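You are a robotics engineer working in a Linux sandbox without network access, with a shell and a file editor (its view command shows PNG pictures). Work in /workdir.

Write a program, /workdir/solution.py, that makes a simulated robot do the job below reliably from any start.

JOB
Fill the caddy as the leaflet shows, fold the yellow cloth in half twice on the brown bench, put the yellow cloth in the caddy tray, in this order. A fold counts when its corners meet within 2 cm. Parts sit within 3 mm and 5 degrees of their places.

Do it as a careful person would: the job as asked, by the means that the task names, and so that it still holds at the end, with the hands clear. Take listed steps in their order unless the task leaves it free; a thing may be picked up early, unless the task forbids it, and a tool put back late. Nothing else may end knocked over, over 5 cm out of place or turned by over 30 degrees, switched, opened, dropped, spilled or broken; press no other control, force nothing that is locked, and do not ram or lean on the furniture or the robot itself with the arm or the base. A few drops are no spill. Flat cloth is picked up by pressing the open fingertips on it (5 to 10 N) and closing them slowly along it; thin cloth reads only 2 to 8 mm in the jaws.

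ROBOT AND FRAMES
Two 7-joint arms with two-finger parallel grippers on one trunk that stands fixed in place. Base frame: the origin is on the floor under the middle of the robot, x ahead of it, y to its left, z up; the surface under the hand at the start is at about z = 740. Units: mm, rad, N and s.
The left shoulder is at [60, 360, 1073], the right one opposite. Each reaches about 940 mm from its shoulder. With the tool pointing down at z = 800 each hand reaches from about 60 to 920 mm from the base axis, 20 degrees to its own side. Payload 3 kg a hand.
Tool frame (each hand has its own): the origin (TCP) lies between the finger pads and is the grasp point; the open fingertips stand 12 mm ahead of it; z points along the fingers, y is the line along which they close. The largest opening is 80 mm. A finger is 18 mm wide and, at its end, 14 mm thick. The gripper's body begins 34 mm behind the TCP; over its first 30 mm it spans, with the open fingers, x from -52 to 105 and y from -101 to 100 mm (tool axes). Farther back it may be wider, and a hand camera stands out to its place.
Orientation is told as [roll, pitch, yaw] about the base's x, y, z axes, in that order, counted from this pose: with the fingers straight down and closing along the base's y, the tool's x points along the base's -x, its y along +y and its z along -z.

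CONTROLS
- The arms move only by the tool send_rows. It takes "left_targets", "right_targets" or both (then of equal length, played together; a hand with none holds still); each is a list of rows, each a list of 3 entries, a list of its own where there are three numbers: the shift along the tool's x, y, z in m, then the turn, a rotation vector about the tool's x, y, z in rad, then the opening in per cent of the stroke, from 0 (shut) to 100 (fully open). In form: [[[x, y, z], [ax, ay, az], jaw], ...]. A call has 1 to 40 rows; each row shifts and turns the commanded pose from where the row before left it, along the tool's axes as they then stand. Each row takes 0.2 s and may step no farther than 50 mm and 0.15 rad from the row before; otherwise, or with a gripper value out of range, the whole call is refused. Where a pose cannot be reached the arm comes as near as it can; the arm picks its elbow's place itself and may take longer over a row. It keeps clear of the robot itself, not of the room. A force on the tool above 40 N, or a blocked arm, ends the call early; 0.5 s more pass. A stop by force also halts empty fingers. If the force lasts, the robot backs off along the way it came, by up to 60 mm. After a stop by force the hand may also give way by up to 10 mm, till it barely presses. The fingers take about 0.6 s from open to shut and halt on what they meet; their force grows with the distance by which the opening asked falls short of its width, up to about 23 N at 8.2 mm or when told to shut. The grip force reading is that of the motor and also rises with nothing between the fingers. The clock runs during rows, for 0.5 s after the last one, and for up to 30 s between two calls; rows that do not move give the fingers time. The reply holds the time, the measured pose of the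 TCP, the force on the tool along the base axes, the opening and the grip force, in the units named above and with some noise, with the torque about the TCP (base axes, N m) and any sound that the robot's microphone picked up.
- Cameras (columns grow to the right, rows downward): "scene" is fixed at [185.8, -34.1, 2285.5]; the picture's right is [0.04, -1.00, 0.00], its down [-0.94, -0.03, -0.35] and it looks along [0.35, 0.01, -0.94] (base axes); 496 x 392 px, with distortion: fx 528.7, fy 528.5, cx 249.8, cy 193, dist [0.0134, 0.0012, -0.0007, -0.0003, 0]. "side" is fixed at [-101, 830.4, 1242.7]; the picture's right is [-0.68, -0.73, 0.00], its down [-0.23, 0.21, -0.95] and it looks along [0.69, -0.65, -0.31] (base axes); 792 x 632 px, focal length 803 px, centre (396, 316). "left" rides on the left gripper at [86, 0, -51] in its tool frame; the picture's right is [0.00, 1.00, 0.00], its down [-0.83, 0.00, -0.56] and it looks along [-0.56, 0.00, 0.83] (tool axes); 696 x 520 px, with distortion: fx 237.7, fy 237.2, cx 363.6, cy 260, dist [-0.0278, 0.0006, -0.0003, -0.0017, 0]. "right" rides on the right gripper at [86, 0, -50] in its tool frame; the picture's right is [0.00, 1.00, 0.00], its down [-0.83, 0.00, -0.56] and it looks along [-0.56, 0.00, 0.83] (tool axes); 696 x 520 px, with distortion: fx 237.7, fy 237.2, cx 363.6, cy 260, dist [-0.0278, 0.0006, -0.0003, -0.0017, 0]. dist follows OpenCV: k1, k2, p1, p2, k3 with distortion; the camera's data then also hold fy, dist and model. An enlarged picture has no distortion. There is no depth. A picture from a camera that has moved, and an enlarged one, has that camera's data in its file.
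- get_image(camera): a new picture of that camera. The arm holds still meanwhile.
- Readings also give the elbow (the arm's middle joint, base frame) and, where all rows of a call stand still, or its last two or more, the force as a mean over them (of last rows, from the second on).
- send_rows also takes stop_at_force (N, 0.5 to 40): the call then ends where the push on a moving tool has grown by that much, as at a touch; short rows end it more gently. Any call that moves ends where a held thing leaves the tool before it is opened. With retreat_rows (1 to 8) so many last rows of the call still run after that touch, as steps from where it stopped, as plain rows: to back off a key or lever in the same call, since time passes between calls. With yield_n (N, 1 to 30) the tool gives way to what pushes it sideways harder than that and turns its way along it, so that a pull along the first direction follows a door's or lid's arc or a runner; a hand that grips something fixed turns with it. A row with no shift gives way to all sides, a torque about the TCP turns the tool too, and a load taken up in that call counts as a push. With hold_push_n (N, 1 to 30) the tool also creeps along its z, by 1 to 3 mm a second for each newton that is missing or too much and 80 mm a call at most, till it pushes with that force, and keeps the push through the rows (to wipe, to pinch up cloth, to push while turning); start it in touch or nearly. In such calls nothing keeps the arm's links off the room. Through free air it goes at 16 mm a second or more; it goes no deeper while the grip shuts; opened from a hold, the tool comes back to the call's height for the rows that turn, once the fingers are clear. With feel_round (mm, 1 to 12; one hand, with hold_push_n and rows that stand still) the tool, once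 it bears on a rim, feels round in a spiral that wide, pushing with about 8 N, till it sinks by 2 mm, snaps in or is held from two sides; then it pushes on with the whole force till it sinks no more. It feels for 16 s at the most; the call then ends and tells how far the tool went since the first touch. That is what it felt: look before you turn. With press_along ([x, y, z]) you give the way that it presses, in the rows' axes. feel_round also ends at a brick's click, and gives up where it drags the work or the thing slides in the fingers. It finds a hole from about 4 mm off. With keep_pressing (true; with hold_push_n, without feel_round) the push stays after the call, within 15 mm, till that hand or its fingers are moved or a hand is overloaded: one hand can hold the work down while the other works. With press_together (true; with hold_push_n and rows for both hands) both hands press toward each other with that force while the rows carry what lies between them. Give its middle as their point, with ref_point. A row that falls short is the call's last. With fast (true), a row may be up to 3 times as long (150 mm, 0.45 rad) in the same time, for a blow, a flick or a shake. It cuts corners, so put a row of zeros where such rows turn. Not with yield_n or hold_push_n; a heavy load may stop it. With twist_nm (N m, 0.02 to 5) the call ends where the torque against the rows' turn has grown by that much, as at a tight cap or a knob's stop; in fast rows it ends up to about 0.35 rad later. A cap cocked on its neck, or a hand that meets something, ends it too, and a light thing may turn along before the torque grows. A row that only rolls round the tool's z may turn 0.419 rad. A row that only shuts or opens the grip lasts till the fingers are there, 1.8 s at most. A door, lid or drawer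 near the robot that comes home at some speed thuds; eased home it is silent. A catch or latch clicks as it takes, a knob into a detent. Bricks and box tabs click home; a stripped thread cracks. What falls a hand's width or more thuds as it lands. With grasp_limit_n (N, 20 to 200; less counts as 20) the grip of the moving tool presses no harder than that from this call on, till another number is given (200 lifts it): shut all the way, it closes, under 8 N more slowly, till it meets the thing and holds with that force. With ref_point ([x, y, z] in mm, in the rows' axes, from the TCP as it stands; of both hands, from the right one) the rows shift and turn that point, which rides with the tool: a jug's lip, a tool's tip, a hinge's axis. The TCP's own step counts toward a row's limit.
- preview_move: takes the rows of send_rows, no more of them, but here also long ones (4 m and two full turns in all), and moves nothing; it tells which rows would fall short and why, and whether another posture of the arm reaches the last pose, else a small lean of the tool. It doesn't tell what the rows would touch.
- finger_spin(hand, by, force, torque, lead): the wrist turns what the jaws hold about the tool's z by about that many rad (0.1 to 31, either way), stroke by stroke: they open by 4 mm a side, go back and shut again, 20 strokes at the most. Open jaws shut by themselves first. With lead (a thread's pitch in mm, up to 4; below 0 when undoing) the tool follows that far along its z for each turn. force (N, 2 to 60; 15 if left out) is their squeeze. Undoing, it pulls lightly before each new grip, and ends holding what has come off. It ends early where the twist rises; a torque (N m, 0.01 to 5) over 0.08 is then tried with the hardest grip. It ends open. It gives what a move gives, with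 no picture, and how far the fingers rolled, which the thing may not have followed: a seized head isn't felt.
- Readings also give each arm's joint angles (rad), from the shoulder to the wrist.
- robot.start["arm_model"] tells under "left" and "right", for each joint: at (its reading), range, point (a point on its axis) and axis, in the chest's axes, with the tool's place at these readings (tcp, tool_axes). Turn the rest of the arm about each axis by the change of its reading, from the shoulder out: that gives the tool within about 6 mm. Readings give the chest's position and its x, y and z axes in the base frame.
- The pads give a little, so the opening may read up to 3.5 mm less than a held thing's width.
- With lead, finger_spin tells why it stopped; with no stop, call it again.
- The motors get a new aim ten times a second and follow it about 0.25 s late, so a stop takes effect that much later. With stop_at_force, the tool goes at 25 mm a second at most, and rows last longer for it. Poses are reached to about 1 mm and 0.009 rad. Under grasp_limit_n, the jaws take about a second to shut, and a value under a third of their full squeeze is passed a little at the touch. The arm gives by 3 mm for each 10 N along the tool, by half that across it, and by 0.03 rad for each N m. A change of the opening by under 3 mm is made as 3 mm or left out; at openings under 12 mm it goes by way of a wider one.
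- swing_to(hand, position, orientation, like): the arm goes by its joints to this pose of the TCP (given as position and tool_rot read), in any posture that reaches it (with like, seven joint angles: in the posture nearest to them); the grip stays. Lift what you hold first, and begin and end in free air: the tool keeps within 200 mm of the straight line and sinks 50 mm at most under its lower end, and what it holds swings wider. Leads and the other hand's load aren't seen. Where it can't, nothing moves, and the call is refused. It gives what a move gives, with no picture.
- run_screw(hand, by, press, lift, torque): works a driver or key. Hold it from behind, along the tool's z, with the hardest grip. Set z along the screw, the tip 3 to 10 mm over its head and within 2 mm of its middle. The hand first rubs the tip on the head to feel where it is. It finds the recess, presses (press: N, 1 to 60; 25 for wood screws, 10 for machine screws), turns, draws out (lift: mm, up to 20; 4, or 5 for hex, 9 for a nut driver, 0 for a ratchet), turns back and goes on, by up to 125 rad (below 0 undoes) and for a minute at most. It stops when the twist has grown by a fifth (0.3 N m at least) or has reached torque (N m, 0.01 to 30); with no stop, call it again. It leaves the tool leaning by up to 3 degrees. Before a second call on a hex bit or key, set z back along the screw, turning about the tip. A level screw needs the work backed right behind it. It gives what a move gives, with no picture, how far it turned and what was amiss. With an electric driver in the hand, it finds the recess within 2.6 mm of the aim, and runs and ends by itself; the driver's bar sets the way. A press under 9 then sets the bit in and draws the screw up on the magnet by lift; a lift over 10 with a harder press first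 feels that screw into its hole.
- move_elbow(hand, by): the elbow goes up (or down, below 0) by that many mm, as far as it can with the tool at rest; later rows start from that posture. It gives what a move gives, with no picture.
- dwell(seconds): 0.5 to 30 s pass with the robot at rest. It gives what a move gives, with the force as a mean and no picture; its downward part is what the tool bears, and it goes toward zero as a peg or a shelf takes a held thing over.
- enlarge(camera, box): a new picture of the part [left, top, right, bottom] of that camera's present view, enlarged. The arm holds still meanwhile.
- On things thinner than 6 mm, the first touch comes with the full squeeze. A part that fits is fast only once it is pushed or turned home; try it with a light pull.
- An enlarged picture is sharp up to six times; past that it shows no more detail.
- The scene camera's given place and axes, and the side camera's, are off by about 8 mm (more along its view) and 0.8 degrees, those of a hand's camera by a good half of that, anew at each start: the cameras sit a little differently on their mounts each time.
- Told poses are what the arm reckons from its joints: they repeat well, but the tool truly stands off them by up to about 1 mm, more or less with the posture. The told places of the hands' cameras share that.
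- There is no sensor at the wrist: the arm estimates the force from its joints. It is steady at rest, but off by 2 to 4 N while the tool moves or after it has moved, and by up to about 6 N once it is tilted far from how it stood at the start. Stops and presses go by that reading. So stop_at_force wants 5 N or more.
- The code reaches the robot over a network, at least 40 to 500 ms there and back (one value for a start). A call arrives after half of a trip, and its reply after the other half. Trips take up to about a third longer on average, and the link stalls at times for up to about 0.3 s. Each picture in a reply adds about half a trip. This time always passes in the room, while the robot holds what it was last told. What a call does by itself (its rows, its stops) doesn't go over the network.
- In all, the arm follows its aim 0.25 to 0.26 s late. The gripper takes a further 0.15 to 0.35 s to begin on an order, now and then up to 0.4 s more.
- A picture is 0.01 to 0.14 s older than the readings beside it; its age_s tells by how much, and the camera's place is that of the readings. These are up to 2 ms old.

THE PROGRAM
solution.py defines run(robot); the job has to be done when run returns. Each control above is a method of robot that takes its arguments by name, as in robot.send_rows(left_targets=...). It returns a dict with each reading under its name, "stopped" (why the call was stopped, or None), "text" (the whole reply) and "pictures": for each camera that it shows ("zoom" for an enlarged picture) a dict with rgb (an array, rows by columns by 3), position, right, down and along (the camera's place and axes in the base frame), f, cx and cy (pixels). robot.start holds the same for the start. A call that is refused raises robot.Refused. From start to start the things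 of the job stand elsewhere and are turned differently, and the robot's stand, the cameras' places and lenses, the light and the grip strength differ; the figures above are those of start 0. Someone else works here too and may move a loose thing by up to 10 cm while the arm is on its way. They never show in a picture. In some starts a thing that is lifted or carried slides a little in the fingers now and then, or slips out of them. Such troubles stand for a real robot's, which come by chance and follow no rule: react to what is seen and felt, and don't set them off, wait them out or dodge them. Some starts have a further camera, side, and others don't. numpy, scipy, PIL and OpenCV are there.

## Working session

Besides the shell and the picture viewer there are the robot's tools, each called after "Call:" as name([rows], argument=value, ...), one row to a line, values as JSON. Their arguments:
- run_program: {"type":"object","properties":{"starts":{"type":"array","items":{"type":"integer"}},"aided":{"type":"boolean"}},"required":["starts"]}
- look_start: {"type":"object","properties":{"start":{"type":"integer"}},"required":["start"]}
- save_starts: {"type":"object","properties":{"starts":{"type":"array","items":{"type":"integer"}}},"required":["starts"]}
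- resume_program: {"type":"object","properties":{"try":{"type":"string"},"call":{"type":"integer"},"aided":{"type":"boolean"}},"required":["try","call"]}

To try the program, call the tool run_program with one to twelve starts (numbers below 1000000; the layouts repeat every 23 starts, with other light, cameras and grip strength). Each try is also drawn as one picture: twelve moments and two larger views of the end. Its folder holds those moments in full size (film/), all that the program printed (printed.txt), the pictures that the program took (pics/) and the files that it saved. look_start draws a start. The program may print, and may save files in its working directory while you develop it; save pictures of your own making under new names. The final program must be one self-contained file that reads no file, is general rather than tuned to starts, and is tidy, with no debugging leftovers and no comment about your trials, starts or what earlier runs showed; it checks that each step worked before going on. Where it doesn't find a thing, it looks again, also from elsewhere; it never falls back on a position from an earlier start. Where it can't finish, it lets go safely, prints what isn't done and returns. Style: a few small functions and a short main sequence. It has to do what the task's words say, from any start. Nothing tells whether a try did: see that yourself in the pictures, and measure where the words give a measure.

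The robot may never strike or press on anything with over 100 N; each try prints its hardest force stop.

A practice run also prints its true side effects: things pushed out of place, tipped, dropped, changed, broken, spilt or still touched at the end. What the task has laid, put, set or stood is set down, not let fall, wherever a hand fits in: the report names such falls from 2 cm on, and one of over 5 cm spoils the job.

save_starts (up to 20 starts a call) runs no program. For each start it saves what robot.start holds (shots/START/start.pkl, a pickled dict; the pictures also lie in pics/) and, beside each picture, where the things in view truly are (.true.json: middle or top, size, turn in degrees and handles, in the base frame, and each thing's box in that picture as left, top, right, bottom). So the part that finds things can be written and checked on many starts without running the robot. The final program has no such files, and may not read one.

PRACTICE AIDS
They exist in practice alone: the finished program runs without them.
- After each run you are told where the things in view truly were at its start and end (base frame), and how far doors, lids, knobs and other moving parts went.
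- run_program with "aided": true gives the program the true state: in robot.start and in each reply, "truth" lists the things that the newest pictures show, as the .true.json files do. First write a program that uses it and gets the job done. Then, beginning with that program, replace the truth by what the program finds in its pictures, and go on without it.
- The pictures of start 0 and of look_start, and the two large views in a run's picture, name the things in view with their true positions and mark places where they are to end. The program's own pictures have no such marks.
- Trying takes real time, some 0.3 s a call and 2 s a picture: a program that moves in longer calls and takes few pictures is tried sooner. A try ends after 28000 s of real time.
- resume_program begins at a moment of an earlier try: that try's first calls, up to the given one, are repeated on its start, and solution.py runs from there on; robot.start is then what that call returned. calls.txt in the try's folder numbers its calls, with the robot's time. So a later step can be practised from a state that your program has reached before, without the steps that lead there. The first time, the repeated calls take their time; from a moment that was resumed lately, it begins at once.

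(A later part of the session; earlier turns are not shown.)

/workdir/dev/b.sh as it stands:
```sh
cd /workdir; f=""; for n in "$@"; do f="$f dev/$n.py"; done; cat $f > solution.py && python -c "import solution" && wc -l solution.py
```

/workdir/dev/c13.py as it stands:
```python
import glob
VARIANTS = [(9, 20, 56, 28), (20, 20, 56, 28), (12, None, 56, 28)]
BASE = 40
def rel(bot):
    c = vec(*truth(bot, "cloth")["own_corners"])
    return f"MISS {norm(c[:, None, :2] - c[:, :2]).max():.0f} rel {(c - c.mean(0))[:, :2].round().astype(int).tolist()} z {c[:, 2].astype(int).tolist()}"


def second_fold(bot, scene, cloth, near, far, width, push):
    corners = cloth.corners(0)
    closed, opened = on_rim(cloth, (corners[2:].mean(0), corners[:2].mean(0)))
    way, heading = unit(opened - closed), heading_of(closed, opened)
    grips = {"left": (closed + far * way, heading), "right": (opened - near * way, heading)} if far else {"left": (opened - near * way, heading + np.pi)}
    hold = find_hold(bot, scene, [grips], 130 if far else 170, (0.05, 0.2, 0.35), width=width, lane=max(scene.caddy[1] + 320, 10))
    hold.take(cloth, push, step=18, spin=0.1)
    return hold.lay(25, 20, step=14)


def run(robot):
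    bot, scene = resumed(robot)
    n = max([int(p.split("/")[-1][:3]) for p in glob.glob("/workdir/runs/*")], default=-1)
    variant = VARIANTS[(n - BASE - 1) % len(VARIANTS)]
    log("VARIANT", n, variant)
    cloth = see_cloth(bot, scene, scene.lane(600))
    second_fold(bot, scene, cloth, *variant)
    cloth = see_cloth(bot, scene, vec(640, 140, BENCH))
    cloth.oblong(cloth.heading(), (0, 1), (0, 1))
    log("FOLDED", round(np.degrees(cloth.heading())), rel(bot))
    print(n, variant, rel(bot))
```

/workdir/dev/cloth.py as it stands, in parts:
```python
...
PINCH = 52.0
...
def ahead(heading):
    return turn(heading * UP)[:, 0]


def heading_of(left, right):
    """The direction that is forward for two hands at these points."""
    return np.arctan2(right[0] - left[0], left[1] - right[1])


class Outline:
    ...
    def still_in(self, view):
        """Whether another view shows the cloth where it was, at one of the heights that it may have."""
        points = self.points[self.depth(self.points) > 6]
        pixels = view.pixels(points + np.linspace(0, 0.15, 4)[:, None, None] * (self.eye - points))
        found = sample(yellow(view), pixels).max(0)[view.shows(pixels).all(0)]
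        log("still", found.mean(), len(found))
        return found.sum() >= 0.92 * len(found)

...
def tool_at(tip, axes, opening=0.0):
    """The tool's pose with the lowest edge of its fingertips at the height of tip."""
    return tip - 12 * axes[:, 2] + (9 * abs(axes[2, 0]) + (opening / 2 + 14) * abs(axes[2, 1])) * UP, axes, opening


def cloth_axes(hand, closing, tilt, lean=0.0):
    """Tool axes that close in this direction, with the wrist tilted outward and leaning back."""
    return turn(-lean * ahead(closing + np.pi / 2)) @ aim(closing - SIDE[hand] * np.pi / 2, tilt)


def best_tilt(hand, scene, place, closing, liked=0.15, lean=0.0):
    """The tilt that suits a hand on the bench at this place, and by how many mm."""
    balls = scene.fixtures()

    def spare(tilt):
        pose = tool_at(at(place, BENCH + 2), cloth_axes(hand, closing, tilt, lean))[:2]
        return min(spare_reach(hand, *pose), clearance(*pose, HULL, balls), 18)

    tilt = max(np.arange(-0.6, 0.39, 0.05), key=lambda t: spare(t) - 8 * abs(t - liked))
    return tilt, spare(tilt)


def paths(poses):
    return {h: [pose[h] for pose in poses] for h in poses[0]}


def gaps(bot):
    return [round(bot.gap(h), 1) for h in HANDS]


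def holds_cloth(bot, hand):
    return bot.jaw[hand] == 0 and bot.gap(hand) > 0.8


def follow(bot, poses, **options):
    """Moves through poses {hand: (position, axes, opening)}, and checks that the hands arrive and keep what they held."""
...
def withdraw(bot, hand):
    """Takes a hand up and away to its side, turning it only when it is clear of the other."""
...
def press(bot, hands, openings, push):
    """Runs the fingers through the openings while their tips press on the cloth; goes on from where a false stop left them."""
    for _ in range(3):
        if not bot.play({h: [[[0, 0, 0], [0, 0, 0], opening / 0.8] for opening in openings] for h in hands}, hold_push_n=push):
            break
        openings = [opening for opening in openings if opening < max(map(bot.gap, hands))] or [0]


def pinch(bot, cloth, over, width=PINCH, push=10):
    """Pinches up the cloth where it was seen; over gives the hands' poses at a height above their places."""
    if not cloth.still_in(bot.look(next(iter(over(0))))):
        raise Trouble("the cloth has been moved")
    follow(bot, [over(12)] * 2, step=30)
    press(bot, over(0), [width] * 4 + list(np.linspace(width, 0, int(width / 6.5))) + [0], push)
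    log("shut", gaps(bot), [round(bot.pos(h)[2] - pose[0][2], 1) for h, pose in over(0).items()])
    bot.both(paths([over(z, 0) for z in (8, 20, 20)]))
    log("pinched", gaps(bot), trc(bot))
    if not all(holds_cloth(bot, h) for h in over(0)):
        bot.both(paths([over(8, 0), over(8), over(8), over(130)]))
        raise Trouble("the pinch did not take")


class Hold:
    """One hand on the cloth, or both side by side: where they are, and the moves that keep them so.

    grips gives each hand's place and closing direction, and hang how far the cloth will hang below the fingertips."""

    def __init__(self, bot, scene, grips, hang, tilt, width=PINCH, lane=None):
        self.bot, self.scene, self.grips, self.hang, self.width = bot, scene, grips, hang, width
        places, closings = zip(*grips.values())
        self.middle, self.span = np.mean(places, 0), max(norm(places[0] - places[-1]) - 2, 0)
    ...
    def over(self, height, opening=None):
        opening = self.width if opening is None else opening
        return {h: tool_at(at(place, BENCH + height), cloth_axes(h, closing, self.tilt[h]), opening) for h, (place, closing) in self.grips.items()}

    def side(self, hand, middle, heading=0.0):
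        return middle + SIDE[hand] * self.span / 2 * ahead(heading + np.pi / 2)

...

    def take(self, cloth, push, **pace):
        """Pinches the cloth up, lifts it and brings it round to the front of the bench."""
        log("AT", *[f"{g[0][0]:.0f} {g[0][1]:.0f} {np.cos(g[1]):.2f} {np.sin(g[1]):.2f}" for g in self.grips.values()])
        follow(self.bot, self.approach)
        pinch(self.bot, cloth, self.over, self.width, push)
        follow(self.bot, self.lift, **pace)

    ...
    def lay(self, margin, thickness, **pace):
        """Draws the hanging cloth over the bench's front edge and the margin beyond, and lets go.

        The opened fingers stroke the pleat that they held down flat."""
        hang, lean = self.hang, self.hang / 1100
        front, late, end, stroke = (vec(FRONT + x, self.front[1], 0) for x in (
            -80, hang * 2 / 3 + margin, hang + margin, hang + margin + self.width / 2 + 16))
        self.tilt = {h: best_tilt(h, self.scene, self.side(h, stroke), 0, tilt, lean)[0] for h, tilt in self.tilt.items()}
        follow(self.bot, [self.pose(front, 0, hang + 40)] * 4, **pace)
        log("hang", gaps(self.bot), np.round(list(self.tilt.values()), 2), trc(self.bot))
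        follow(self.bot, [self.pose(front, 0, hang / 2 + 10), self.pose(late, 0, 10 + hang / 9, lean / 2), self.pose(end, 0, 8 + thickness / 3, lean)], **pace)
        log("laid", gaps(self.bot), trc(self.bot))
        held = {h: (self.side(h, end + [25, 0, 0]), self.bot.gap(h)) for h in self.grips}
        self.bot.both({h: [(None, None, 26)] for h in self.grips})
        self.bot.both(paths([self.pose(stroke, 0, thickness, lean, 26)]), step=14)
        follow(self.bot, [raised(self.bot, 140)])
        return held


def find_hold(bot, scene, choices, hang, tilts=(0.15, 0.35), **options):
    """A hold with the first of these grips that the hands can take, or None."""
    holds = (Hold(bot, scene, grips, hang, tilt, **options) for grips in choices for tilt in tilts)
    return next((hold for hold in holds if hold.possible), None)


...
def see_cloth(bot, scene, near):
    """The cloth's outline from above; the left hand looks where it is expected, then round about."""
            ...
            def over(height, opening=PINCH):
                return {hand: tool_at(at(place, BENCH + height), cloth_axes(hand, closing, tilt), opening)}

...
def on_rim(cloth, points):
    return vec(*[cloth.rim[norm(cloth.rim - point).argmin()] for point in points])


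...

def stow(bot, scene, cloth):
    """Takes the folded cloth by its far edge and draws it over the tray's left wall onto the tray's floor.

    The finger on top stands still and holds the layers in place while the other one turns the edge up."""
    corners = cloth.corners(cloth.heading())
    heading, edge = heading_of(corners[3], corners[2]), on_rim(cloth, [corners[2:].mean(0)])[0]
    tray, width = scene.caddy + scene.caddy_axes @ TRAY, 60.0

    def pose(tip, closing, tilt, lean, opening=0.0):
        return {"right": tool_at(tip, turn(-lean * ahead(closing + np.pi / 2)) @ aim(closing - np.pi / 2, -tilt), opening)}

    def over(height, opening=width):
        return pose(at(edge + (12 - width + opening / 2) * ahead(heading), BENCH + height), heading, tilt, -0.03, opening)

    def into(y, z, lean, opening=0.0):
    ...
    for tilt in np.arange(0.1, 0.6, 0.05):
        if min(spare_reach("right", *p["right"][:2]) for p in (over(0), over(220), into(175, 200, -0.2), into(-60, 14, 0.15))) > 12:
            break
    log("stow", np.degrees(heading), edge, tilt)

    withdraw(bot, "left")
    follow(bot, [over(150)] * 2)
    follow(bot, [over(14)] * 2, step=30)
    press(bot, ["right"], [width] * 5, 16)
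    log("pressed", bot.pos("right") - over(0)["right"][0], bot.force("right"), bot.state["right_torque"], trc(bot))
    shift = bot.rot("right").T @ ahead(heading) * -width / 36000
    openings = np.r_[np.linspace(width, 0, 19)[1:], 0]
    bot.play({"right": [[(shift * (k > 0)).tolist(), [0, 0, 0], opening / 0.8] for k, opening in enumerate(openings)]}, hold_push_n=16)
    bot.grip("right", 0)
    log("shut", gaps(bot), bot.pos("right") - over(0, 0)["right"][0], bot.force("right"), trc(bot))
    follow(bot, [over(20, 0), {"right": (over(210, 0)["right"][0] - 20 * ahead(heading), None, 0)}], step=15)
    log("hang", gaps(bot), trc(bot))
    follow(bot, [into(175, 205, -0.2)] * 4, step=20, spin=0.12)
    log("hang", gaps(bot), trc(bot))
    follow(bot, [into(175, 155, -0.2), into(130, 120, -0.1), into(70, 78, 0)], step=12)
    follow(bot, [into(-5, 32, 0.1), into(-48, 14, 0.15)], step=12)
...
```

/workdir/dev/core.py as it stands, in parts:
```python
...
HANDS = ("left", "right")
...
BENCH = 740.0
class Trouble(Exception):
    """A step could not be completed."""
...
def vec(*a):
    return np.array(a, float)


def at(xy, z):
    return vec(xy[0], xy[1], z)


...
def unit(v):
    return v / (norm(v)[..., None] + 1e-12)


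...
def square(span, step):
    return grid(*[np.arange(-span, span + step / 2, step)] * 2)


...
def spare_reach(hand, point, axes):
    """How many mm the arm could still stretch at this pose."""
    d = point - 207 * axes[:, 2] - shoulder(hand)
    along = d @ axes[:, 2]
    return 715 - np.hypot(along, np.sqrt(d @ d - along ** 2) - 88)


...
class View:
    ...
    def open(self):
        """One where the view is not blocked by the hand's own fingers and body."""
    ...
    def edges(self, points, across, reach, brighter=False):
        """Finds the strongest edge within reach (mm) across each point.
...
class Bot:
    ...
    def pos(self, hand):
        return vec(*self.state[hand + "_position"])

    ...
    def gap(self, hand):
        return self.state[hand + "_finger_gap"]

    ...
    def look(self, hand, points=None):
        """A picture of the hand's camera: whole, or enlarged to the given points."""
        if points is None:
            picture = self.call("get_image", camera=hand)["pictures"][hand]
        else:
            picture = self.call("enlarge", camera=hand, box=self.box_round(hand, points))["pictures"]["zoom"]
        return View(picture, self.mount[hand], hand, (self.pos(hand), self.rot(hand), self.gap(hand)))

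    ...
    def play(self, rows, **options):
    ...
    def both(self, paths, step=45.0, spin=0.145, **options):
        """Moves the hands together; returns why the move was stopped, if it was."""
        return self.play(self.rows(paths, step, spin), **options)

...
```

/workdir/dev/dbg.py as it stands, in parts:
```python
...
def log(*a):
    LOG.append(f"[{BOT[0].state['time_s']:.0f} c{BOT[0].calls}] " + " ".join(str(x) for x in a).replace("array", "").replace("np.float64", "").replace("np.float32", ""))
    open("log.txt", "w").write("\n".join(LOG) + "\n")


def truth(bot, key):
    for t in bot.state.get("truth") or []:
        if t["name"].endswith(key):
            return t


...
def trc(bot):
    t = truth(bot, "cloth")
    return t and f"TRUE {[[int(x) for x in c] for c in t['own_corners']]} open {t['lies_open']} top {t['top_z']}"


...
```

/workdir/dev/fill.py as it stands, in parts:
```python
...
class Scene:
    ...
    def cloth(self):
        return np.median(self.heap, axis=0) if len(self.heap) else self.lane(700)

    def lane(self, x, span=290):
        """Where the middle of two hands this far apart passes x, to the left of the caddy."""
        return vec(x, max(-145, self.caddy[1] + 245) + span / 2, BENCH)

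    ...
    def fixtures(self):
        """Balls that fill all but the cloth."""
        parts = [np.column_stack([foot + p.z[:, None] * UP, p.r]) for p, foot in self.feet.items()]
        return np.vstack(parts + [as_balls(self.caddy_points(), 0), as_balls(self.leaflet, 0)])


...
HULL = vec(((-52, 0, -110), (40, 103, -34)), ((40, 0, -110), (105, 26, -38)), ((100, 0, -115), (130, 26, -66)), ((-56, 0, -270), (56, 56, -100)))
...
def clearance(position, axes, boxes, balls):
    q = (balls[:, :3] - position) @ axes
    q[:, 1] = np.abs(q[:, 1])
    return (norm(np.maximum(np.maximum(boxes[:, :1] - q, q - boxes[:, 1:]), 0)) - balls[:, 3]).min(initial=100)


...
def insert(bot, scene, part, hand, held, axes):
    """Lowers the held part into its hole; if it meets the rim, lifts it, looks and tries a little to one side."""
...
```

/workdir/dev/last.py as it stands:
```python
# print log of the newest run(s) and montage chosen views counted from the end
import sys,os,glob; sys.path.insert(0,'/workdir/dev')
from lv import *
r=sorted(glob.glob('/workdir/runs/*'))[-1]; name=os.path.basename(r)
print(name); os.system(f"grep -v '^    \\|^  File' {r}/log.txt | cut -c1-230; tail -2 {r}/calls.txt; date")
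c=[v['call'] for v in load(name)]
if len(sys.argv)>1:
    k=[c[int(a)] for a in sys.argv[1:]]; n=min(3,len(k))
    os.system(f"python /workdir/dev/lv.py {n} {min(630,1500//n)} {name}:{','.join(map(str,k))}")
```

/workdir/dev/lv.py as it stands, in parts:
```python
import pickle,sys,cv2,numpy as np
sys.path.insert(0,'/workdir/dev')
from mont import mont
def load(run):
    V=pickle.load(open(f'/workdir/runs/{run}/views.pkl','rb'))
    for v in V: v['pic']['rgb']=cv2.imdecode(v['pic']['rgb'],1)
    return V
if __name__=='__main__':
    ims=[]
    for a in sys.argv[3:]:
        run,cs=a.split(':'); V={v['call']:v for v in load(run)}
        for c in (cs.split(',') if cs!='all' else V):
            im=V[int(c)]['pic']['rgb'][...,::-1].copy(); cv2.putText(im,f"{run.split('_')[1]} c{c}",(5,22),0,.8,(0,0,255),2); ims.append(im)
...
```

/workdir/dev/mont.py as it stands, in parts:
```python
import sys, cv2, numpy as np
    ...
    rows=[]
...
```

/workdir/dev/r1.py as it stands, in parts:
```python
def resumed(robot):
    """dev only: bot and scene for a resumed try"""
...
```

View /workdir/dev/m.png

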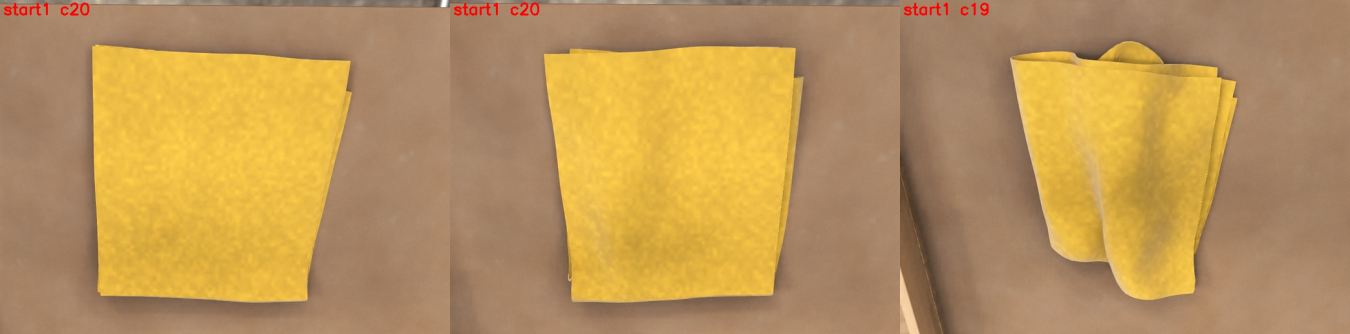

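```bash
cd /workdir
python - <<'E'
s=open('/workdir/dev/cloth.py').read()
a=s.index('def pinch('); b=s.index('class Hold')
s=s[:a]+'''def pinch(bot, cloth, over, width=PINCH, push=10, layers=1):
    """Pinches up the cloth where it was seen; over gives the hands' poses at a height above their places.

    A pinch that has not taken all layers is spread out again."""
    hands = list(over(0))
    if not cloth.still_in(bot.look(hands[0])):
        raise Trouble("the cloth has been moved")
    follow(bot, [over(12)] * 2, step=30)
    press(bot, hands, [width] * 4 + list(np.linspace(width, 0, int(width / 6.5))) + [0], push)
    log("shut", gaps(bot), [round(bot.pos(h)[2] - pose[0][2], 1) for h, pose in over(0).items()])
    bot.both(paths([over(z, 0) for z in (8, 20, 20)]))
    log("pinched", gaps(bot), trc(bot))
    if not all(holds_cloth(bot, h, layers) for h in hands):
        bot.both(paths([over(6, 0)]))
        press(bot, hands, [0] * 3 + list(np.linspace(6, width + 2, 7)) + [width + 2] * 2, push)
        bot.both(paths([over(20), over(130)]))
        raise Trouble("the pinch did not take")


'''+s[b:]
s=s.replace('''def holds_cloth(bot, hand):
    return bot.jaw[hand] == 0 and bot.gap(hand) > 0.8''','''def holds_cloth(bot, hand, layers=1):
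    return bot.jaw[hand] == 0 and bot.gap(hand) > 2.9 * layers - 2.1''')
s=s.replace('''    def take(self, cloth, push, **pace):''','''    def take(self, cloth, push, layers=1, **pace):''').replace("pinch(self.bot, cloth, self.over, self.width, push)","pinch(self.bot, cloth, self.over, self.width, push, layers)")
s=s.replace('''def best_tilt(hand, scene, place, closing, liked=0.15, lean=0.0):
    """The tilt that suits a hand on the bench at this place, and by how many mm."""
    balls = scene.fixtures()

    def spare(tilt):
        pose = tool_at(at(place, BENCH + 2), cloth_axes(hand, closing, tilt, lean))[:2]
        return min(spare_reach(hand, *pose), clearance(*pose, HULL, balls), 18)
''','''def best_tilt(hand, scene, tips, closing, liked=0.15, lean=0.0):
    """The tilt that suits a hand with its fingertips at these places, and by how many mm."""
    balls = scene.fixtures()

    def spare(tilt):
        poses = [tool_at(tip, cloth_axes(hand, closing, tilt, lean))[:2] for tip in np.atleast_2d(tips)]
        return min(min(spare_reach(hand, *pose), clearance(*pose, HULL, balls), 18) for pose in poses)
''')
s=s.replace('''        self.tilt = {h: best_tilt(h, self.scene, self.side(h, stroke), 0, tilt, lean)[0] for h, tilt in self.tilt.items()}
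''','''        way = np.linspace(at(late, BENCH + 10 + hang / 9), at(stroke, BENCH + 2), 5)
        self.tilt = {h: best_tilt(h, self.scene, self.side(h, way), 0, tilt, lean)[0] for h, tilt in self.tilt.items()}
''')
a=s.index('def second_fold('); b=s.index('def stow(')
s=s[:a]+'''def second_fold(bot, scene, cloth, tries):
    """Lifts the doubled cloth by its middle line likewise, and lays it down within the right hand's reach.

    The fingertips take both layers only when they press hard and stand on the very edges."""
    corners = cloth.corners(0)
    ends = on_rim(cloth, corners[[3, 0]] + 0.49 * (corners[[2, 1]] - corners[[3, 0]]))
    insets = vec(12, 10) + (0, 4, -3, 8)[tries % 4]
    grips = {h: (end, heading_of(*ends)) for h, end in zip(HANDS, ends + insets[:, None] * unit(ends[::-1] - ends))}
    hold = find_hold(bot, scene, [grips], 130, (0.05, 0.15, 0.25, 0.35), width=56, lane=max(scene.caddy[1] + 295, 10))
    if hold is None:
        raise Trouble("the crease is out of reach")
    hold.take(cloth, 25, 2, step=18, spin=0.1)
    return hold.lay(20, 20, step=14)


'''+s[b:]
s=s.replace('''def stow(bot, scene, cloth):''','''STOW = [60, -0.03, 16]


def stow(bot, scene, cloth):''').replace("TRAY, 60.0","TRAY, STOW[0]").replace("heading, tilt, -0.03, opening)","heading, tilt, STOW[1], opening)").replace('[width] * 5, 16)','[width] * 5, STOW[2])').replace("hold_push_n=16)","hold_push_n=STOW[2])")
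open('/workdir/dev/cloth.py','w').write(s)
s=open('/workdir/dev/c13.py').read()
a=s.index('VARIANTS'); b=s.index('def rel')
s=s[:a]+'VARIANTS = [(0, 56, -0.06, 10), (1, 60, -0.04, 18), (2, 50, -0.08, 14)]\nBASE = 43\n\n\n'+s[b:]
a=s.index('def second_fold'); b=s.index('def run')
s=s[:a]+s[b:]
s=s.replace("    second_fold(bot, scene, cloth, *variant)\n","    second_fold(bot, scene, cloth, variant[0])\n    STOW[:] = variant[1:]\n").replace("    print(n, variant, rel(bot))\n","    stow(bot, scene, cloth)\n    log('STOWED', rel(bot))\n")
open('/workdir/dev/c13.py','w').write(s)
E
sh dev/b.sh core items fill cloth r1 m0 c13 dbg
```

```text
1523 solution.py
```

Call:
resume_program(try="runs/017_start1", call=92, aided=true)

```text
start 1: the program ran to its end; ended at 216 s after 15 calls; force stops 0; side effects: ck oil on the floor; ck brush on the floor; ck pen on the floor; ck filler on the floor; ck graphite on the floor; picture: runs/044_start1/film.png
truly, at the start (base frame, mm): door oil bottle middle [587.0, 335.0, 790.0], turned 36.0 degrees; round wax brush middle [849.0, 415.0, 800.0], turned -83.0 degrees; touch-up pen middle [739.0, 313.0, 796.0], turned -101.0 degrees; small wax tin middle [785.0, 642.0, 761.0], turned 128.0 degrees; filler stick middle [945.0, 463.0, 779.0], turned -108.0 degrees; lock graphite puffer middle [665.0, 331.0, 788.0], turned -121.0 degrees; yellow cloth middle [746.0, 227.0, 760.0], its own corners [[691.0, 232.0, 741.0], [744.0, 120.0, 741.0], [753.0, 212.0, 796.0], [802.0, 356.0, 741.0]], 25% lying open; brown bench top [871.0, 150.0, 740.0], turned -90.0 degrees; caddy tray top [790.0, -170.0, 748.0], turned -90.0 degrees; plywood caddy middle [730.0, -170.0, 762.0], turned -90.0 degrees
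truly, at the end (base frame, mm): door oil bottle middle [292.0, 572.0, 20.0], turned 84.0 degrees; round wax brush middle [481.0, 565.0, 11.0], turned -88.0 degrees; small wax tin middle [785.0, 642.0, 761.0], turned 128.0 degrees; filler stick middle [806.0, 554.0, 14.0], turned -91.0 degrees; lock graphite puffer middle [-143.0, 1057.0, 12.0], turned -58.0 degrees; yellow cloth middle [621.0, 224.0, 742.0], its own corners [[548.0, 71.0, 741.0], [546.0, 78.0, 754.0], [543.0, 369.0, 741.0], [548.0, 373.0, 741.0]], 50% lying open; brown bench top [871.0, 150.0, 740.0], turned -90.0 degrees; caddy tray top [790.0, -170.0, 748.0], turned -90.0 degrees; leaflet middle [1034.0, 186.0, 873.0], turned -94.0 degrees; plywood caddy middle [730.0, -170.0, 762.0], turned -90.0 degrees
h did not take")
<run_path>.Trouble: the pinch did not take
```

```bash
cd /workdir; python dev/last.py | grep -v "Trace\|raise" | cut -c1-200
```

```text
[182 c1] VARIANT 44 (0, 56, -0.06, 10)
[184 c4] SEEN 0.52 True TRUE [[552, 66, 741], [550, 69, 754], [553, 384, 742], [556, 383, 741]] open 0.51 top 754.0
[184 c4] hold {'left': (([693., 226.]), -92), 'right': (([556., 231.]), -92)} [0.05 0.3 ] [18 18] False
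[184 c4] hold {'left': (([693., 226.]), -92), 'right': (([556., 231.]), -92)} [0.15 0.35] [18 18] True
[184 c4] AT 693 226 -0.04 -1.00 556 231 -0.04 -1.00
[191 c6] still 1.0 909
[196 c8] STOPPED stopped in row 8 (right hand): the held thing left the tool; the commanded pose is now the measured one
[203 c9] shut [5.3, 8.1] [(1.1), (2.4)]
[205 c10] pinched [4.5, 2.5] TRUE [[547, 91, 741], [545, 95, 752], [545, 362, 742], [551, 367, 741]] open 0.45 top 767.0
<run_path>.Trouble: the pinch did not take

[216 c13] real 114
106 214.7 s send_rows
107 216.2 s send_rows
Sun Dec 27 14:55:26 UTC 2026
044_start1
```

```bash
cd /workdir; cat > dev/c12.py <<'E'


def run(robot):
    bot, scene = resumed(robot)
    own = lambda: vec(*truth(bot, "cloth")["own_corners"])
    cloth = see_cloth(bot, scene, scene.lane(640))
    withdraw(bot, "left")
    for k, (w, inset, force, tilt) in enumerate([(56, 12, 25, 0.3), (56, 14, 25, 0.0), (56, 5, 25, 0.0), (64, 8, 18, 0.0)]):
        c = own()
        heading = heading_of((c[2] + c[3]) / 2, (c[0] + c[1]) / 2)
        place = c.mean(0) + (inset - 5) * ahead(heading)
        over = lambda z, o=w: {"right": tool_at(at(place, BENCH + z), cloth_axes("right", heading - np.pi / 2, tilt), o)}
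        snap = lambda: bot.look("right", bot.pos("right") + square(22, 22) - [0, 0, 3])
        follow(bot, [over(130 if k == 0 else 30)] * 2, step=50, spin=0.15)
        follow(bot, [over(14)] * 2, step=30)
        rows = lambda os: {"right": [[[0, 0, 0], [0, 0, 0], o / 0.8] for o in os]}
        bot.play(rows([w] * 5 + list(np.linspace(w, 20, 6))), hold_push_n=force, keep_pressing=True)
        snap()
        bot.play(rows([13, 6, 0, 0]), hold_push_n=force, keep_pressing=True)
        shut = gaps(bot)
        snap()
        bot.both(paths([over(z, 0) for z in (6, 14, 14, 14)]))
        d = own() - c
        snap()
        log("TRIAL", w, inset, force, tilt, shut[1], gaps(bot)[1], d[:, 1], d[:, 0])
        bot.both(paths([over(6, 0)]))
        bot.play(rows([0] * 3 + list(np.linspace(6, min(80, w + 2), int(w / 8))) + [min(80, w + 2)] * 2), hold_push_n=force)
        bot.both(paths([over(30)]))
        log("      undone", (own() - c)[:, 1], trc(bot))
E
sh dev/b.sh core items fill cloth r1 m0 c12 dbg
```

```text
1527 solution.py
```

Call:
resume_program(try="runs/017_start1", call=92, aided=true)

```text
start 1: the program ran to its end; ended at 264 s after 49 calls; force stops 0; side effects: ck oil on the floor; ck brush on the floor; ck pen on the floor; ck filler on the floor; ck graphite on the floor; picture: runs/045_start1/film.png
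truly, at the start (base frame, mm): door oil bottle middle [587.0, 335.0, 790.0], turned 36.0 degrees; round wax brush middle [849.0, 415.0, 800.0], turned -83.0 degrees; touch-up pen middle [739.0, 313.0, 796.0], turned -101.0 degrees; small wax tin middle [785.0, 642.0, 761.0], turned 128.0 degrees; filler stick middle [945.0, 463.0, 779.0], turned -108.0 degrees; lock graphite puffer middle [665.0, 331.0, 788.0], turned -121.0 degrees; yellow cloth middle [746.0, 227.0, 760.0], its own corners [[691.0, 232.0, 741.0], [744.0, 120.0, 741.0], [753.0, 212.0, 796.0], [802.0, 356.0, 741.0]], 25% lying open; brown bench top [871.0, 150.0, 740.0], turned -90.0 degrees; caddy tray top [790.0, -170.0, 748.0], turned -90.0 degrees; plywood caddy middle [730.0, -170.0, 762.0], turned -90.0 degrees
truly, at the end (base frame, mm): door oil bottle middle [292.0, 572.0, 20.0], turned 84.0 degrees; round wax brush middle [481.0, 565.0, 11.0], turned -88.0 degrees; small wax tin middle [785.0, 642.0, 761.0], turned 128.0 degrees; filler stick middle [806.0, 554.0, 14.0], turned -91.0 degrees; yellow cloth middle [599.0, 233.0, 744.0], its own corners [[523.0, 87.0, 741.0], [522.0, 107.0, 754.0], [513.0, 375.0, 740.0], [540.0, 390.0, 741.0]], 49% lying open; brown bench top [871.0, 150.0, 740.0], turned -90.0 degrees; caddy tray top [790.0, -170.0, 748.0], turned -90.0 degrees; plywood caddy middle [730.0, -170.0, 762.0], turned -90.0 degrees
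```

```bash
cd /workdir; python dev/last.py | cut -c1-170; python - <<'E'
import sys,os; sys.path.insert(0,'/workdir/dev')
from lv import *
c=[v['call'] for v in load('045_start1')][2:]
c=[c[3*j+i] for i in range(3) for j in range(4)]
os.system(f"python dev/lv.py 4 400 045_start1:{','.join(map(str,c))}")
E
```

```text
[183 c4] SEEN 0.52 True TRUE [[552, 66, 741], [550, 69, 754], [553, 384, 742], [556, 383, 741]] open 0.51 top 754.0
[196 c8] STOPPED stopped in row 11 (right hand): the held thing left the tool; the commanded pose is now the measured one
[205 c13] TRIAL 56 12 25 0.3 6.2 5.3 [ 23.  26. -26. -26.] [-22. -22. -25. -24.]
[211 c16]       undone [11. 16. -9. -9.] TRUE [[536, 77, 741], [534, 85, 754], [536, 375, 743], [538, 374, 741]] open 0.49 top 764.0
[216 c19] STOPPED stopped in row 11 (right hand): the held thing left the tool; the commanded pose is now the measured one
[225 c24] TRIAL 56 14 25 0.0 6.7 5.3 [ 13.  13. -36. -25.] [-11. -11. -30. -22.]
[232 c27]       undone [ 0.  0. -7.  2.] TRUE [[531, 77, 741], [530, 85, 754], [519, 368, 742], [529, 376, 741]] open 0.5 top 761.0
[237 c30] STOPPED stopped in row 11 (right hand): the held thing left the tool; the commanded pose is now the measured one
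[242 c35] TRIAL 56 5 25 0.0 2.8 2.8 [ 17.  10.  -9. -11.] [-10.  -7.  -6.  -7.]
[248 c38]       undone [ 4. -3. 10.  7.] TRUE [[528, 81, 741], [530, 82, 754], [525, 378, 741], [534, 383, 741]] open 0.5 top 760.0
[258 c46] TRIAL 64 8 18 0.0 13.7 3.9 [ 24.  37. -34. -21.] [-15. -19. -25. -12.]
[264 c49]       undone [ 6. 25. -3.  7.] TRUE [[523, 87, 741], [522, 107, 754], [513, 375, 740], [540, 390, 741]] open 0.49 top 768.0
[264 c49] real 276
140 262.4 s send_rows
141 263.6 s send_rows
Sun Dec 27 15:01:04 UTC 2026
045_start1
```

View /workdir/dev/m.png

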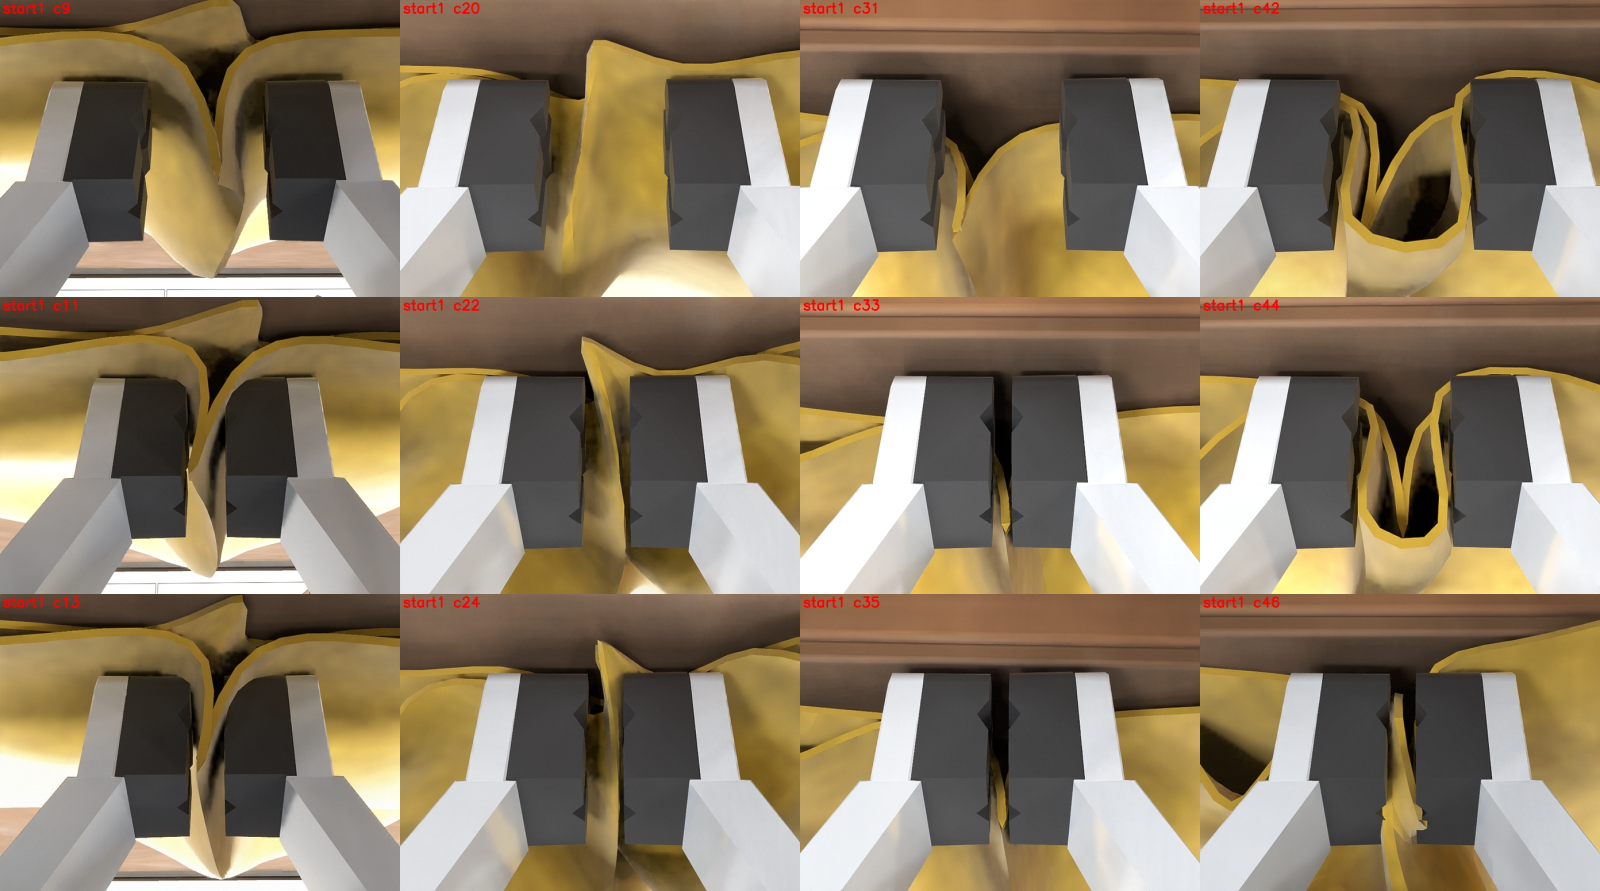

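```bash
cd /workdir; python - <<'E'
s=open('/workdir/dev/c13.py').read()
s=s.replace("BASE = 43","BASE = 45").replace("[(0, 56, -0.06, 10), (1, 60, -0.04, 18), (2, 50, -0.08, 14)]","[(0, 56, -0.06, 10), (1, 60, -0.04, 18), (2, 50, -0.08, 14)]")
s=s.replace('''    cloth = see_cloth(bot, scene, scene.lane(600))
    second_fold(bot, scene, cloth, variant[0])
''','''    for k in range(4):
        try:
            second_fold(bot, scene, see_cloth(bot, scene, scene.lane(600)), variant[0] + k)
            break
        except Trouble as t:
            log("TROUBLE", t)
''')
open('/workdir/dev/c13.py','w').write(s)
s=open('/workdir/dev/cloth.py').read()
s=s.replace("vec(12, 10) + (0, 4, -3, 8)[tries % 4]","vec(13, 12) + (0, 3, -3, 6)[tries % 4]")
open('/workdir/dev/cloth.py','w').write(s)
E
sh dev/b.sh core items fill cloth r1 m0 c13 dbg
```

```text
1527 solution.py
```

Call:
resume_program(try="runs/017_start1", call=92, aided=true)

```text
start 1: the program ran to its end; ended at 338 s after 67 calls; force stops 0; side effects: ck oil on the floor; ck brush on the floor; ck pen on the floor; ck filler on the floor; ck graphite on the floor; picture: runs/046_start1/film.png
truly, at the start (base frame, mm): door oil bottle middle [587.0, 335.0, 790.0], turned 36.0 degrees; round wax brush middle [849.0, 415.0, 800.0], turned -83.0 degrees; touch-up pen middle [739.0, 313.0, 796.0], turned -101.0 degrees; small wax tin middle [785.0, 642.0, 761.0], turned 128.0 degrees; filler stick middle [945.0, 463.0, 779.0], turned -108.0 degrees; lock graphite puffer middle [665.0, 331.0, 788.0], turned -121.0 degrees; yellow cloth middle [746.0, 227.0, 760.0], its own corners [[691.0, 232.0, 741.0], [744.0, 120.0, 741.0], [753.0, 212.0, 796.0], [802.0, 356.0, 741.0]], 25% lying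 open; brown bench top [871.0, 150.0, 740.0], turned -90.0 degrees; caddy tray top [790.0, -170.0, 748.0], turned -90.0 degrees; plywood caddy middle [730.0, -170.0, 762.0], turned -90.0 degrees
truly, at the end (base frame, mm): door oil bottle middle [292.0, 572.0, 20.0], turned 84.0 degrees; round wax brush middle [481.0, 565.0, 11.0], turned -88.0 degrees; small wax tin middle [785.0, 642.0, 761.0], turned 128.0 degrees; lock graphite puffer middle [-143.0, 1057.0, 12.0], turned -58.0 degrees; yellow cloth middle [612.0, 223.0, 742.0], its own corners [[560.0, 61.0, 741.0], [563.0, 61.0, 754.0], [519.0, 369.0, 742.0], [522.0, 369.0, 741.0]], 51% lying open; brown bench top [871.0, 150.0, 740.0], turned -90.0 degrees; caddy tray top [790.0, -170.0, 748.0], turned -90.0 degrees; leaflet middle [1034.0, 186.0, 873.0], turned -94.0 degrees; plywood caddy middle [730.0, -170.0, 762.0], turned -90.0 degrees
opped}")
<run_path>.Trouble: a hand did not get there: None
```

```bash
cd /workdir; python dev/last.py | grep -v "Trace\|raise\|False\|still\|AT\|STOPP" | cut -c1-190
```

```text
[182 c1] VARIANT 46 (0, 56, -0.06, 10)
[184 c4] SEEN 0.52 True TRUE [[552, 66, 741], [550, 69, 754], [553, 384, 742], [556, 383, 741]] open 0.51 top 754.0
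[184 c4] hold {'left': (([691., 227.]), -91), 'right': (([558., 230.]), -91)} [0.15 0.35] [18 18] True
[198 c9] shut [4.5, 3.1] [(1.2), (2.7)]
[199 c10] pinched [3.9, 3.1] TRUE [[546, 93, 741], [545, 97, 754], [547, 363, 742], [550, 365, 741]] open 0.44 top 768.0
[206 c13] TROUBLE the pinch did not take
[218 c17] SEEN 0.51 True TRUE [[552, 62, 741], [551, 66, 754], [539, 373, 743], [541, 371, 741]] open 0.51 top 754.0
[218 c17] hold {'left': (([684., 227.]), -89), 'right': (([559., 224.]), -89)} [0.15 0.35] [18 18] True
[232 c21] shut [6.2, 5.0] [(1.4), (3.3)]
[233 c22] pinched [5.3, 2.8] TRUE [[552, 80, 741], [551, 88, 755], [532, 353, 743], [534, 350, 741]] open 0.44 top 767.0
[239 c25] TROUBLE the pinch did not take
[250 c29] SEEN 0.51 True TRUE [[558, 57, 741], [557, 65, 755], [537, 374, 742], [536, 366, 741]] open 0.52 top 755.0
[250 c29] hold {'left': (([690., 227.]), -87), 'right': (([551., 221.]), -87)} [0.15 0.35] [18 18] True
[269 c33] shut [8.7, 7.0] [(0.9), (3.0)]
[270 c34] pinched [7.0, 2.5] TRUE [[550, 81, 741], [550, 87, 755], [534, 357, 743], [537, 356, 741]] open 0.45 top 767.0
[278 c37] TROUBLE the pinch did not take
[288 c41] SEEN 0.51 True TRUE [[558, 62, 741], [558, 67, 754], [526, 368, 743], [527, 366, 741]] open 0.51 top 755.0
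[288 c41] hold {'left': (([680., 230.]), -85), 'right': (([559., 220.]), -85)} [0.15 0.35] [18 18] True
[307 c46] shut [8.4, 3.4] [(1.4), (3.2)]
[308 c47] pinched [6.7, 2.8] TRUE [[554, 83, 741], [555, 86, 755], [527, 351, 742], [530, 352, 741]] open 0.45 top 766.0
[316 c50] TROUBLE the pinch did not take
[328 c56] SEEN 0.51 True TRUE [[560, 61, 741], [563, 61, 754], [519, 369, 742], [522, 369, 741]] open 0.51 top 754.0
[328 c56] oblong [314.65 156.2  312.36 156.9 ] 1.025
[328 c56] FOLDED 7 MISS 311 rel [[19, -154], [22, -154], [-22, 154], [-19, 154]] z [741, 754, 742, 741]
[328 c56] stow 7.2774481001096145 [693.18 235.87 742.  ] 0.5500000000000002
[338 c59] SHORT {'right': (([677.2, 226.3, 845.2]), ([678.71, 227.7 , 771.43]))} ['(row 3: the arm is stretched; short by 19.0 mm and 0.0 rad)']
<run_path>.Trouble: a hand did not get there: None

[338 c59] real 404
158 336.3 s send_rows
159 338.2 s send_rows
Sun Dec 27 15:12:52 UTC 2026
046_start1
```

```bash
cd /workdir
cat > dev/c12.py <<'E'


def run(robot):
    bot, scene = resumed(robot)
    own = lambda: vec(*truth(bot, "cloth")["own_corners"])
    cloth = see_cloth(bot, scene, scene.lane(640))
    corners = cloth.corners(0)
    ends = on_rim(cloth, corners[[3, 0]] + 0.5 * (corners[[2, 1]] - corners[[3, 0]]))
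    for k, (w, mid, inset, force, z) in enumerate([(80, 32, 16, 26, 4), (80, 42, 16, 26, 4), (70, 26, 16, 26, 4), (80, 32, 22, 26, 7)]):
        c = own()
        grips = {h: (end, heading_of(*ends)) for h, end in zip(HANDS, ends + inset * unit(ends[::-1] - ends))}
        over = find_hold(bot, scene, [grips], 130, (0.15, 0.25, 0.35), width=w, lane=125).over
        snap = lambda: bot.look("right", bot.pos("right") + square(26, 26) - [0, 0, -3])
        if k == 0:
            follow(bot, find_hold(bot, scene, [grips], 130, (0.15, 0.25, 0.35), width=w, lane=125).approach)
        follow(bot, [over(14)] * 2, step=30)
        rows = lambda os: {h: [[[0, 0, 0], [0, 0, 0], o / 0.8] for o in os] for h in HANDS}
        bot.play(rows([w] * 5 + list(np.linspace(w, mid, 8)) + [mid]), hold_push_n=force)
        d = own() - c
        log("gathered", gaps(bot), d[:, 1])
        bot.both(paths([over(z, mid)] * 2))
        snap()
        bot.both(paths([over(z, o) for o in np.linspace(mid, 0, 6)]))
        bot.both(paths([over(y, 0) for y in (z, z, 10, 20, 20, 20)]))
        d = own() - c
        snap()
        log("TRIAL", w, mid, inset, force, gaps(bot), d[:, 1], d[:, 0])
        bot.both(paths([over(6, 0)]))
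        bot.play(rows([0] * 3 + list(np.linspace(6, w, 9)) + [w] * 2), hold_push_n=force)
        bot.both(paths([over(30)]))
        log("      undone", (own() - c)[:, 1], trc(bot))
E
sh dev/b.sh core items fill cloth r1 m0 c12 dbg
```

```text
1529 solution.py
```

Call:
resume_program(try="runs/017_start1", call=92, aided=true)

```text
start 1: the program ran to its end; ended at 288 s after 50 calls; force stops 0; side effects: ck oil on the floor; ck brush on the floor; ck pen on the floor; ck filler on the floor; ck graphite on the floor; ck cloth is still touched; picture: runs/047_start1/film.png
truly, at the start (base frame, mm): door oil bottle middle [587.0, 335.0, 790.0], turned 36.0 degrees; round wax brush middle [849.0, 415.0, 800.0], turned -83.0 degrees; touch-up pen middle [739.0, 313.0, 796.0], turned -101.0 degrees; small wax tin middle [785.0, 642.0, 761.0], turned 128.0 degrees; filler stick middle [945.0, 463.0, 779.0], turned -108.0 degrees; lock graphite puffer middle [665.0, 331.0, 788.0], turned -121.0 degrees; yellow cloth middle [746.0, 227.0, 760.0], its own corners [[691.0, 232.0, 741.0], [744.0, 120.0, 741.0], [753.0, 212.0, 796.0], [802.0, 356.0, 741.0]], 25% lying open; brown bench top [871.0, 150.0, 740.0], turned -90.0 degrees; caddy tray top [790.0, -170.0, 748.0], turned -90.0 degrees; plywood caddy middle [730.0, -170.0, 762.0], turned -90.0 degrees
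truly, at the end (base frame, mm): door oil bottle middle [292.0, 572.0, 20.0], turned 84.0 degrees; round wax brush middle [481.0, 565.0, 11.0], turned -88.0 degrees; small wax tin middle [785.0, 642.0, 761.0], turned 128.0 degrees; filler stick middle [806.0, 554.0, 14.0], turned -91.0 degrees; lock graphite puffer middle [-143.0, 1057.0, 12.0], turned -58.0 degrees; yellow cloth middle [621.0, 211.0, 743.0], its own corners [[551.0, 63.0, 741.0], [555.0, 65.0, 752.0], [540.0, 361.0, 741.0], [550.0, 370.0, 741.0]], 49% lying open; brown bench top [871.0, 150.0, 740.0], turned -90.0 degrees; caddy tray top [790.0, -170.0, 748.0], turned -90.0 degrees; leaflet middle [1034.0, 186.0, 873.0], turned -94.0 degrees; plywood caddy middle [730.0, -170.0, 762.0], turned -90.0 degrees
```

```bash
cd /workdir; python dev/last.py | grep -v "hold" | cut -c1-170; python - <<'E'
import sys,os; sys.path.insert(0,'/workdir/dev')
from lv import *
c=[v['call'] for v in load('047_start1')][2:]
c=[c[2*j+i] for i in range(2) for j in range(4)]
os.system(f"python dev/lv.py 4 360 047_start1:{','.join(map(str,c))}")
E
```

```text
[183 c4] SEEN 0.52 True TRUE [[552, 66, 741], [550, 69, 754], [553, 384, 742], [556, 383, 741]] open 0.51 top 754.0
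[196 c7] STOPPED stopped in row 14 (right hand): the held thing left the tool; the commanded pose is now the measured one
[196 c7] gathered [31.4, 30.8] [ 27.  29. -21. -22.]
[207 c12] TRIAL 80 32 16 26 [8.1, 3.9] [ 30.  50. -44. -31.] [  0.  -5. -11.  -3.]
[213 c15]       undone [  9.  27. -10.   3.] TRUE [[552, 75, 741], [547, 96, 754], [544, 374, 742], [555, 386, 741]] open 0.49 top 761.0
[219 c17] STOPPED stopped in row 14 (left hand): the held thing left the tool; the commanded pose is now the measured one
[219 c17] gathered [40.6, 40.9] [ 23.  22. -14. -15.]
[226 c22] TRIAL 80 42 16 26 [5.3, 3.9] [ 19.  22. -60. -29.] [ 11.   9. -19.   3.]
[232 c25]       undone [ -3.  -7. -24. -10.] TRUE [[554, 72, 741], [552, 89, 750], [526, 350, 741], [547, 376, 741]] open 0.49 top 765.0
[240 c27] STOPPED stopped in row 14 (left hand): the held thing left the tool; the commanded pose is now the measured one
[240 c27] gathered [17.4, 25.2] [ 17.   9.  -6. -16.]
[251 c32] TRIAL 70 26 16 26 [3.1, 5.0] [ 21.  12. -33. -23.] [ -8.  -2. -16. -13.]
[257 c35]       undone [ 1. -8. -1.  0.] TRUE [[546, 73, 741], [549, 81, 753], [521, 349, 741], [540, 376, 741]] open 0.49 top 761.0
[264 c37] STOPPED stopped in row 14 (right hand): the held thing left the tool; the commanded pose is now the measured one
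[264 c37] gathered [30.5, 30.5] [ 25.  19. -10. -19.]
[279 c42] TRIAL 80 32 22 26 [7.0, 12.6] [ 18.  11. -10. -18.] [ 5.  6. 13. 11.]
[288 c45]       undone [-10. -16.  12.  -6.] TRUE [[551, 63, 741], [555, 65, 752], [540, 361, 741], [550, 370, 741]] open 0.49 top 763.0
[288 c45] real 512
141 286.7 s send_rows
142 287.7 s send_rows
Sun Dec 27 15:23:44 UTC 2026
047_start1
```

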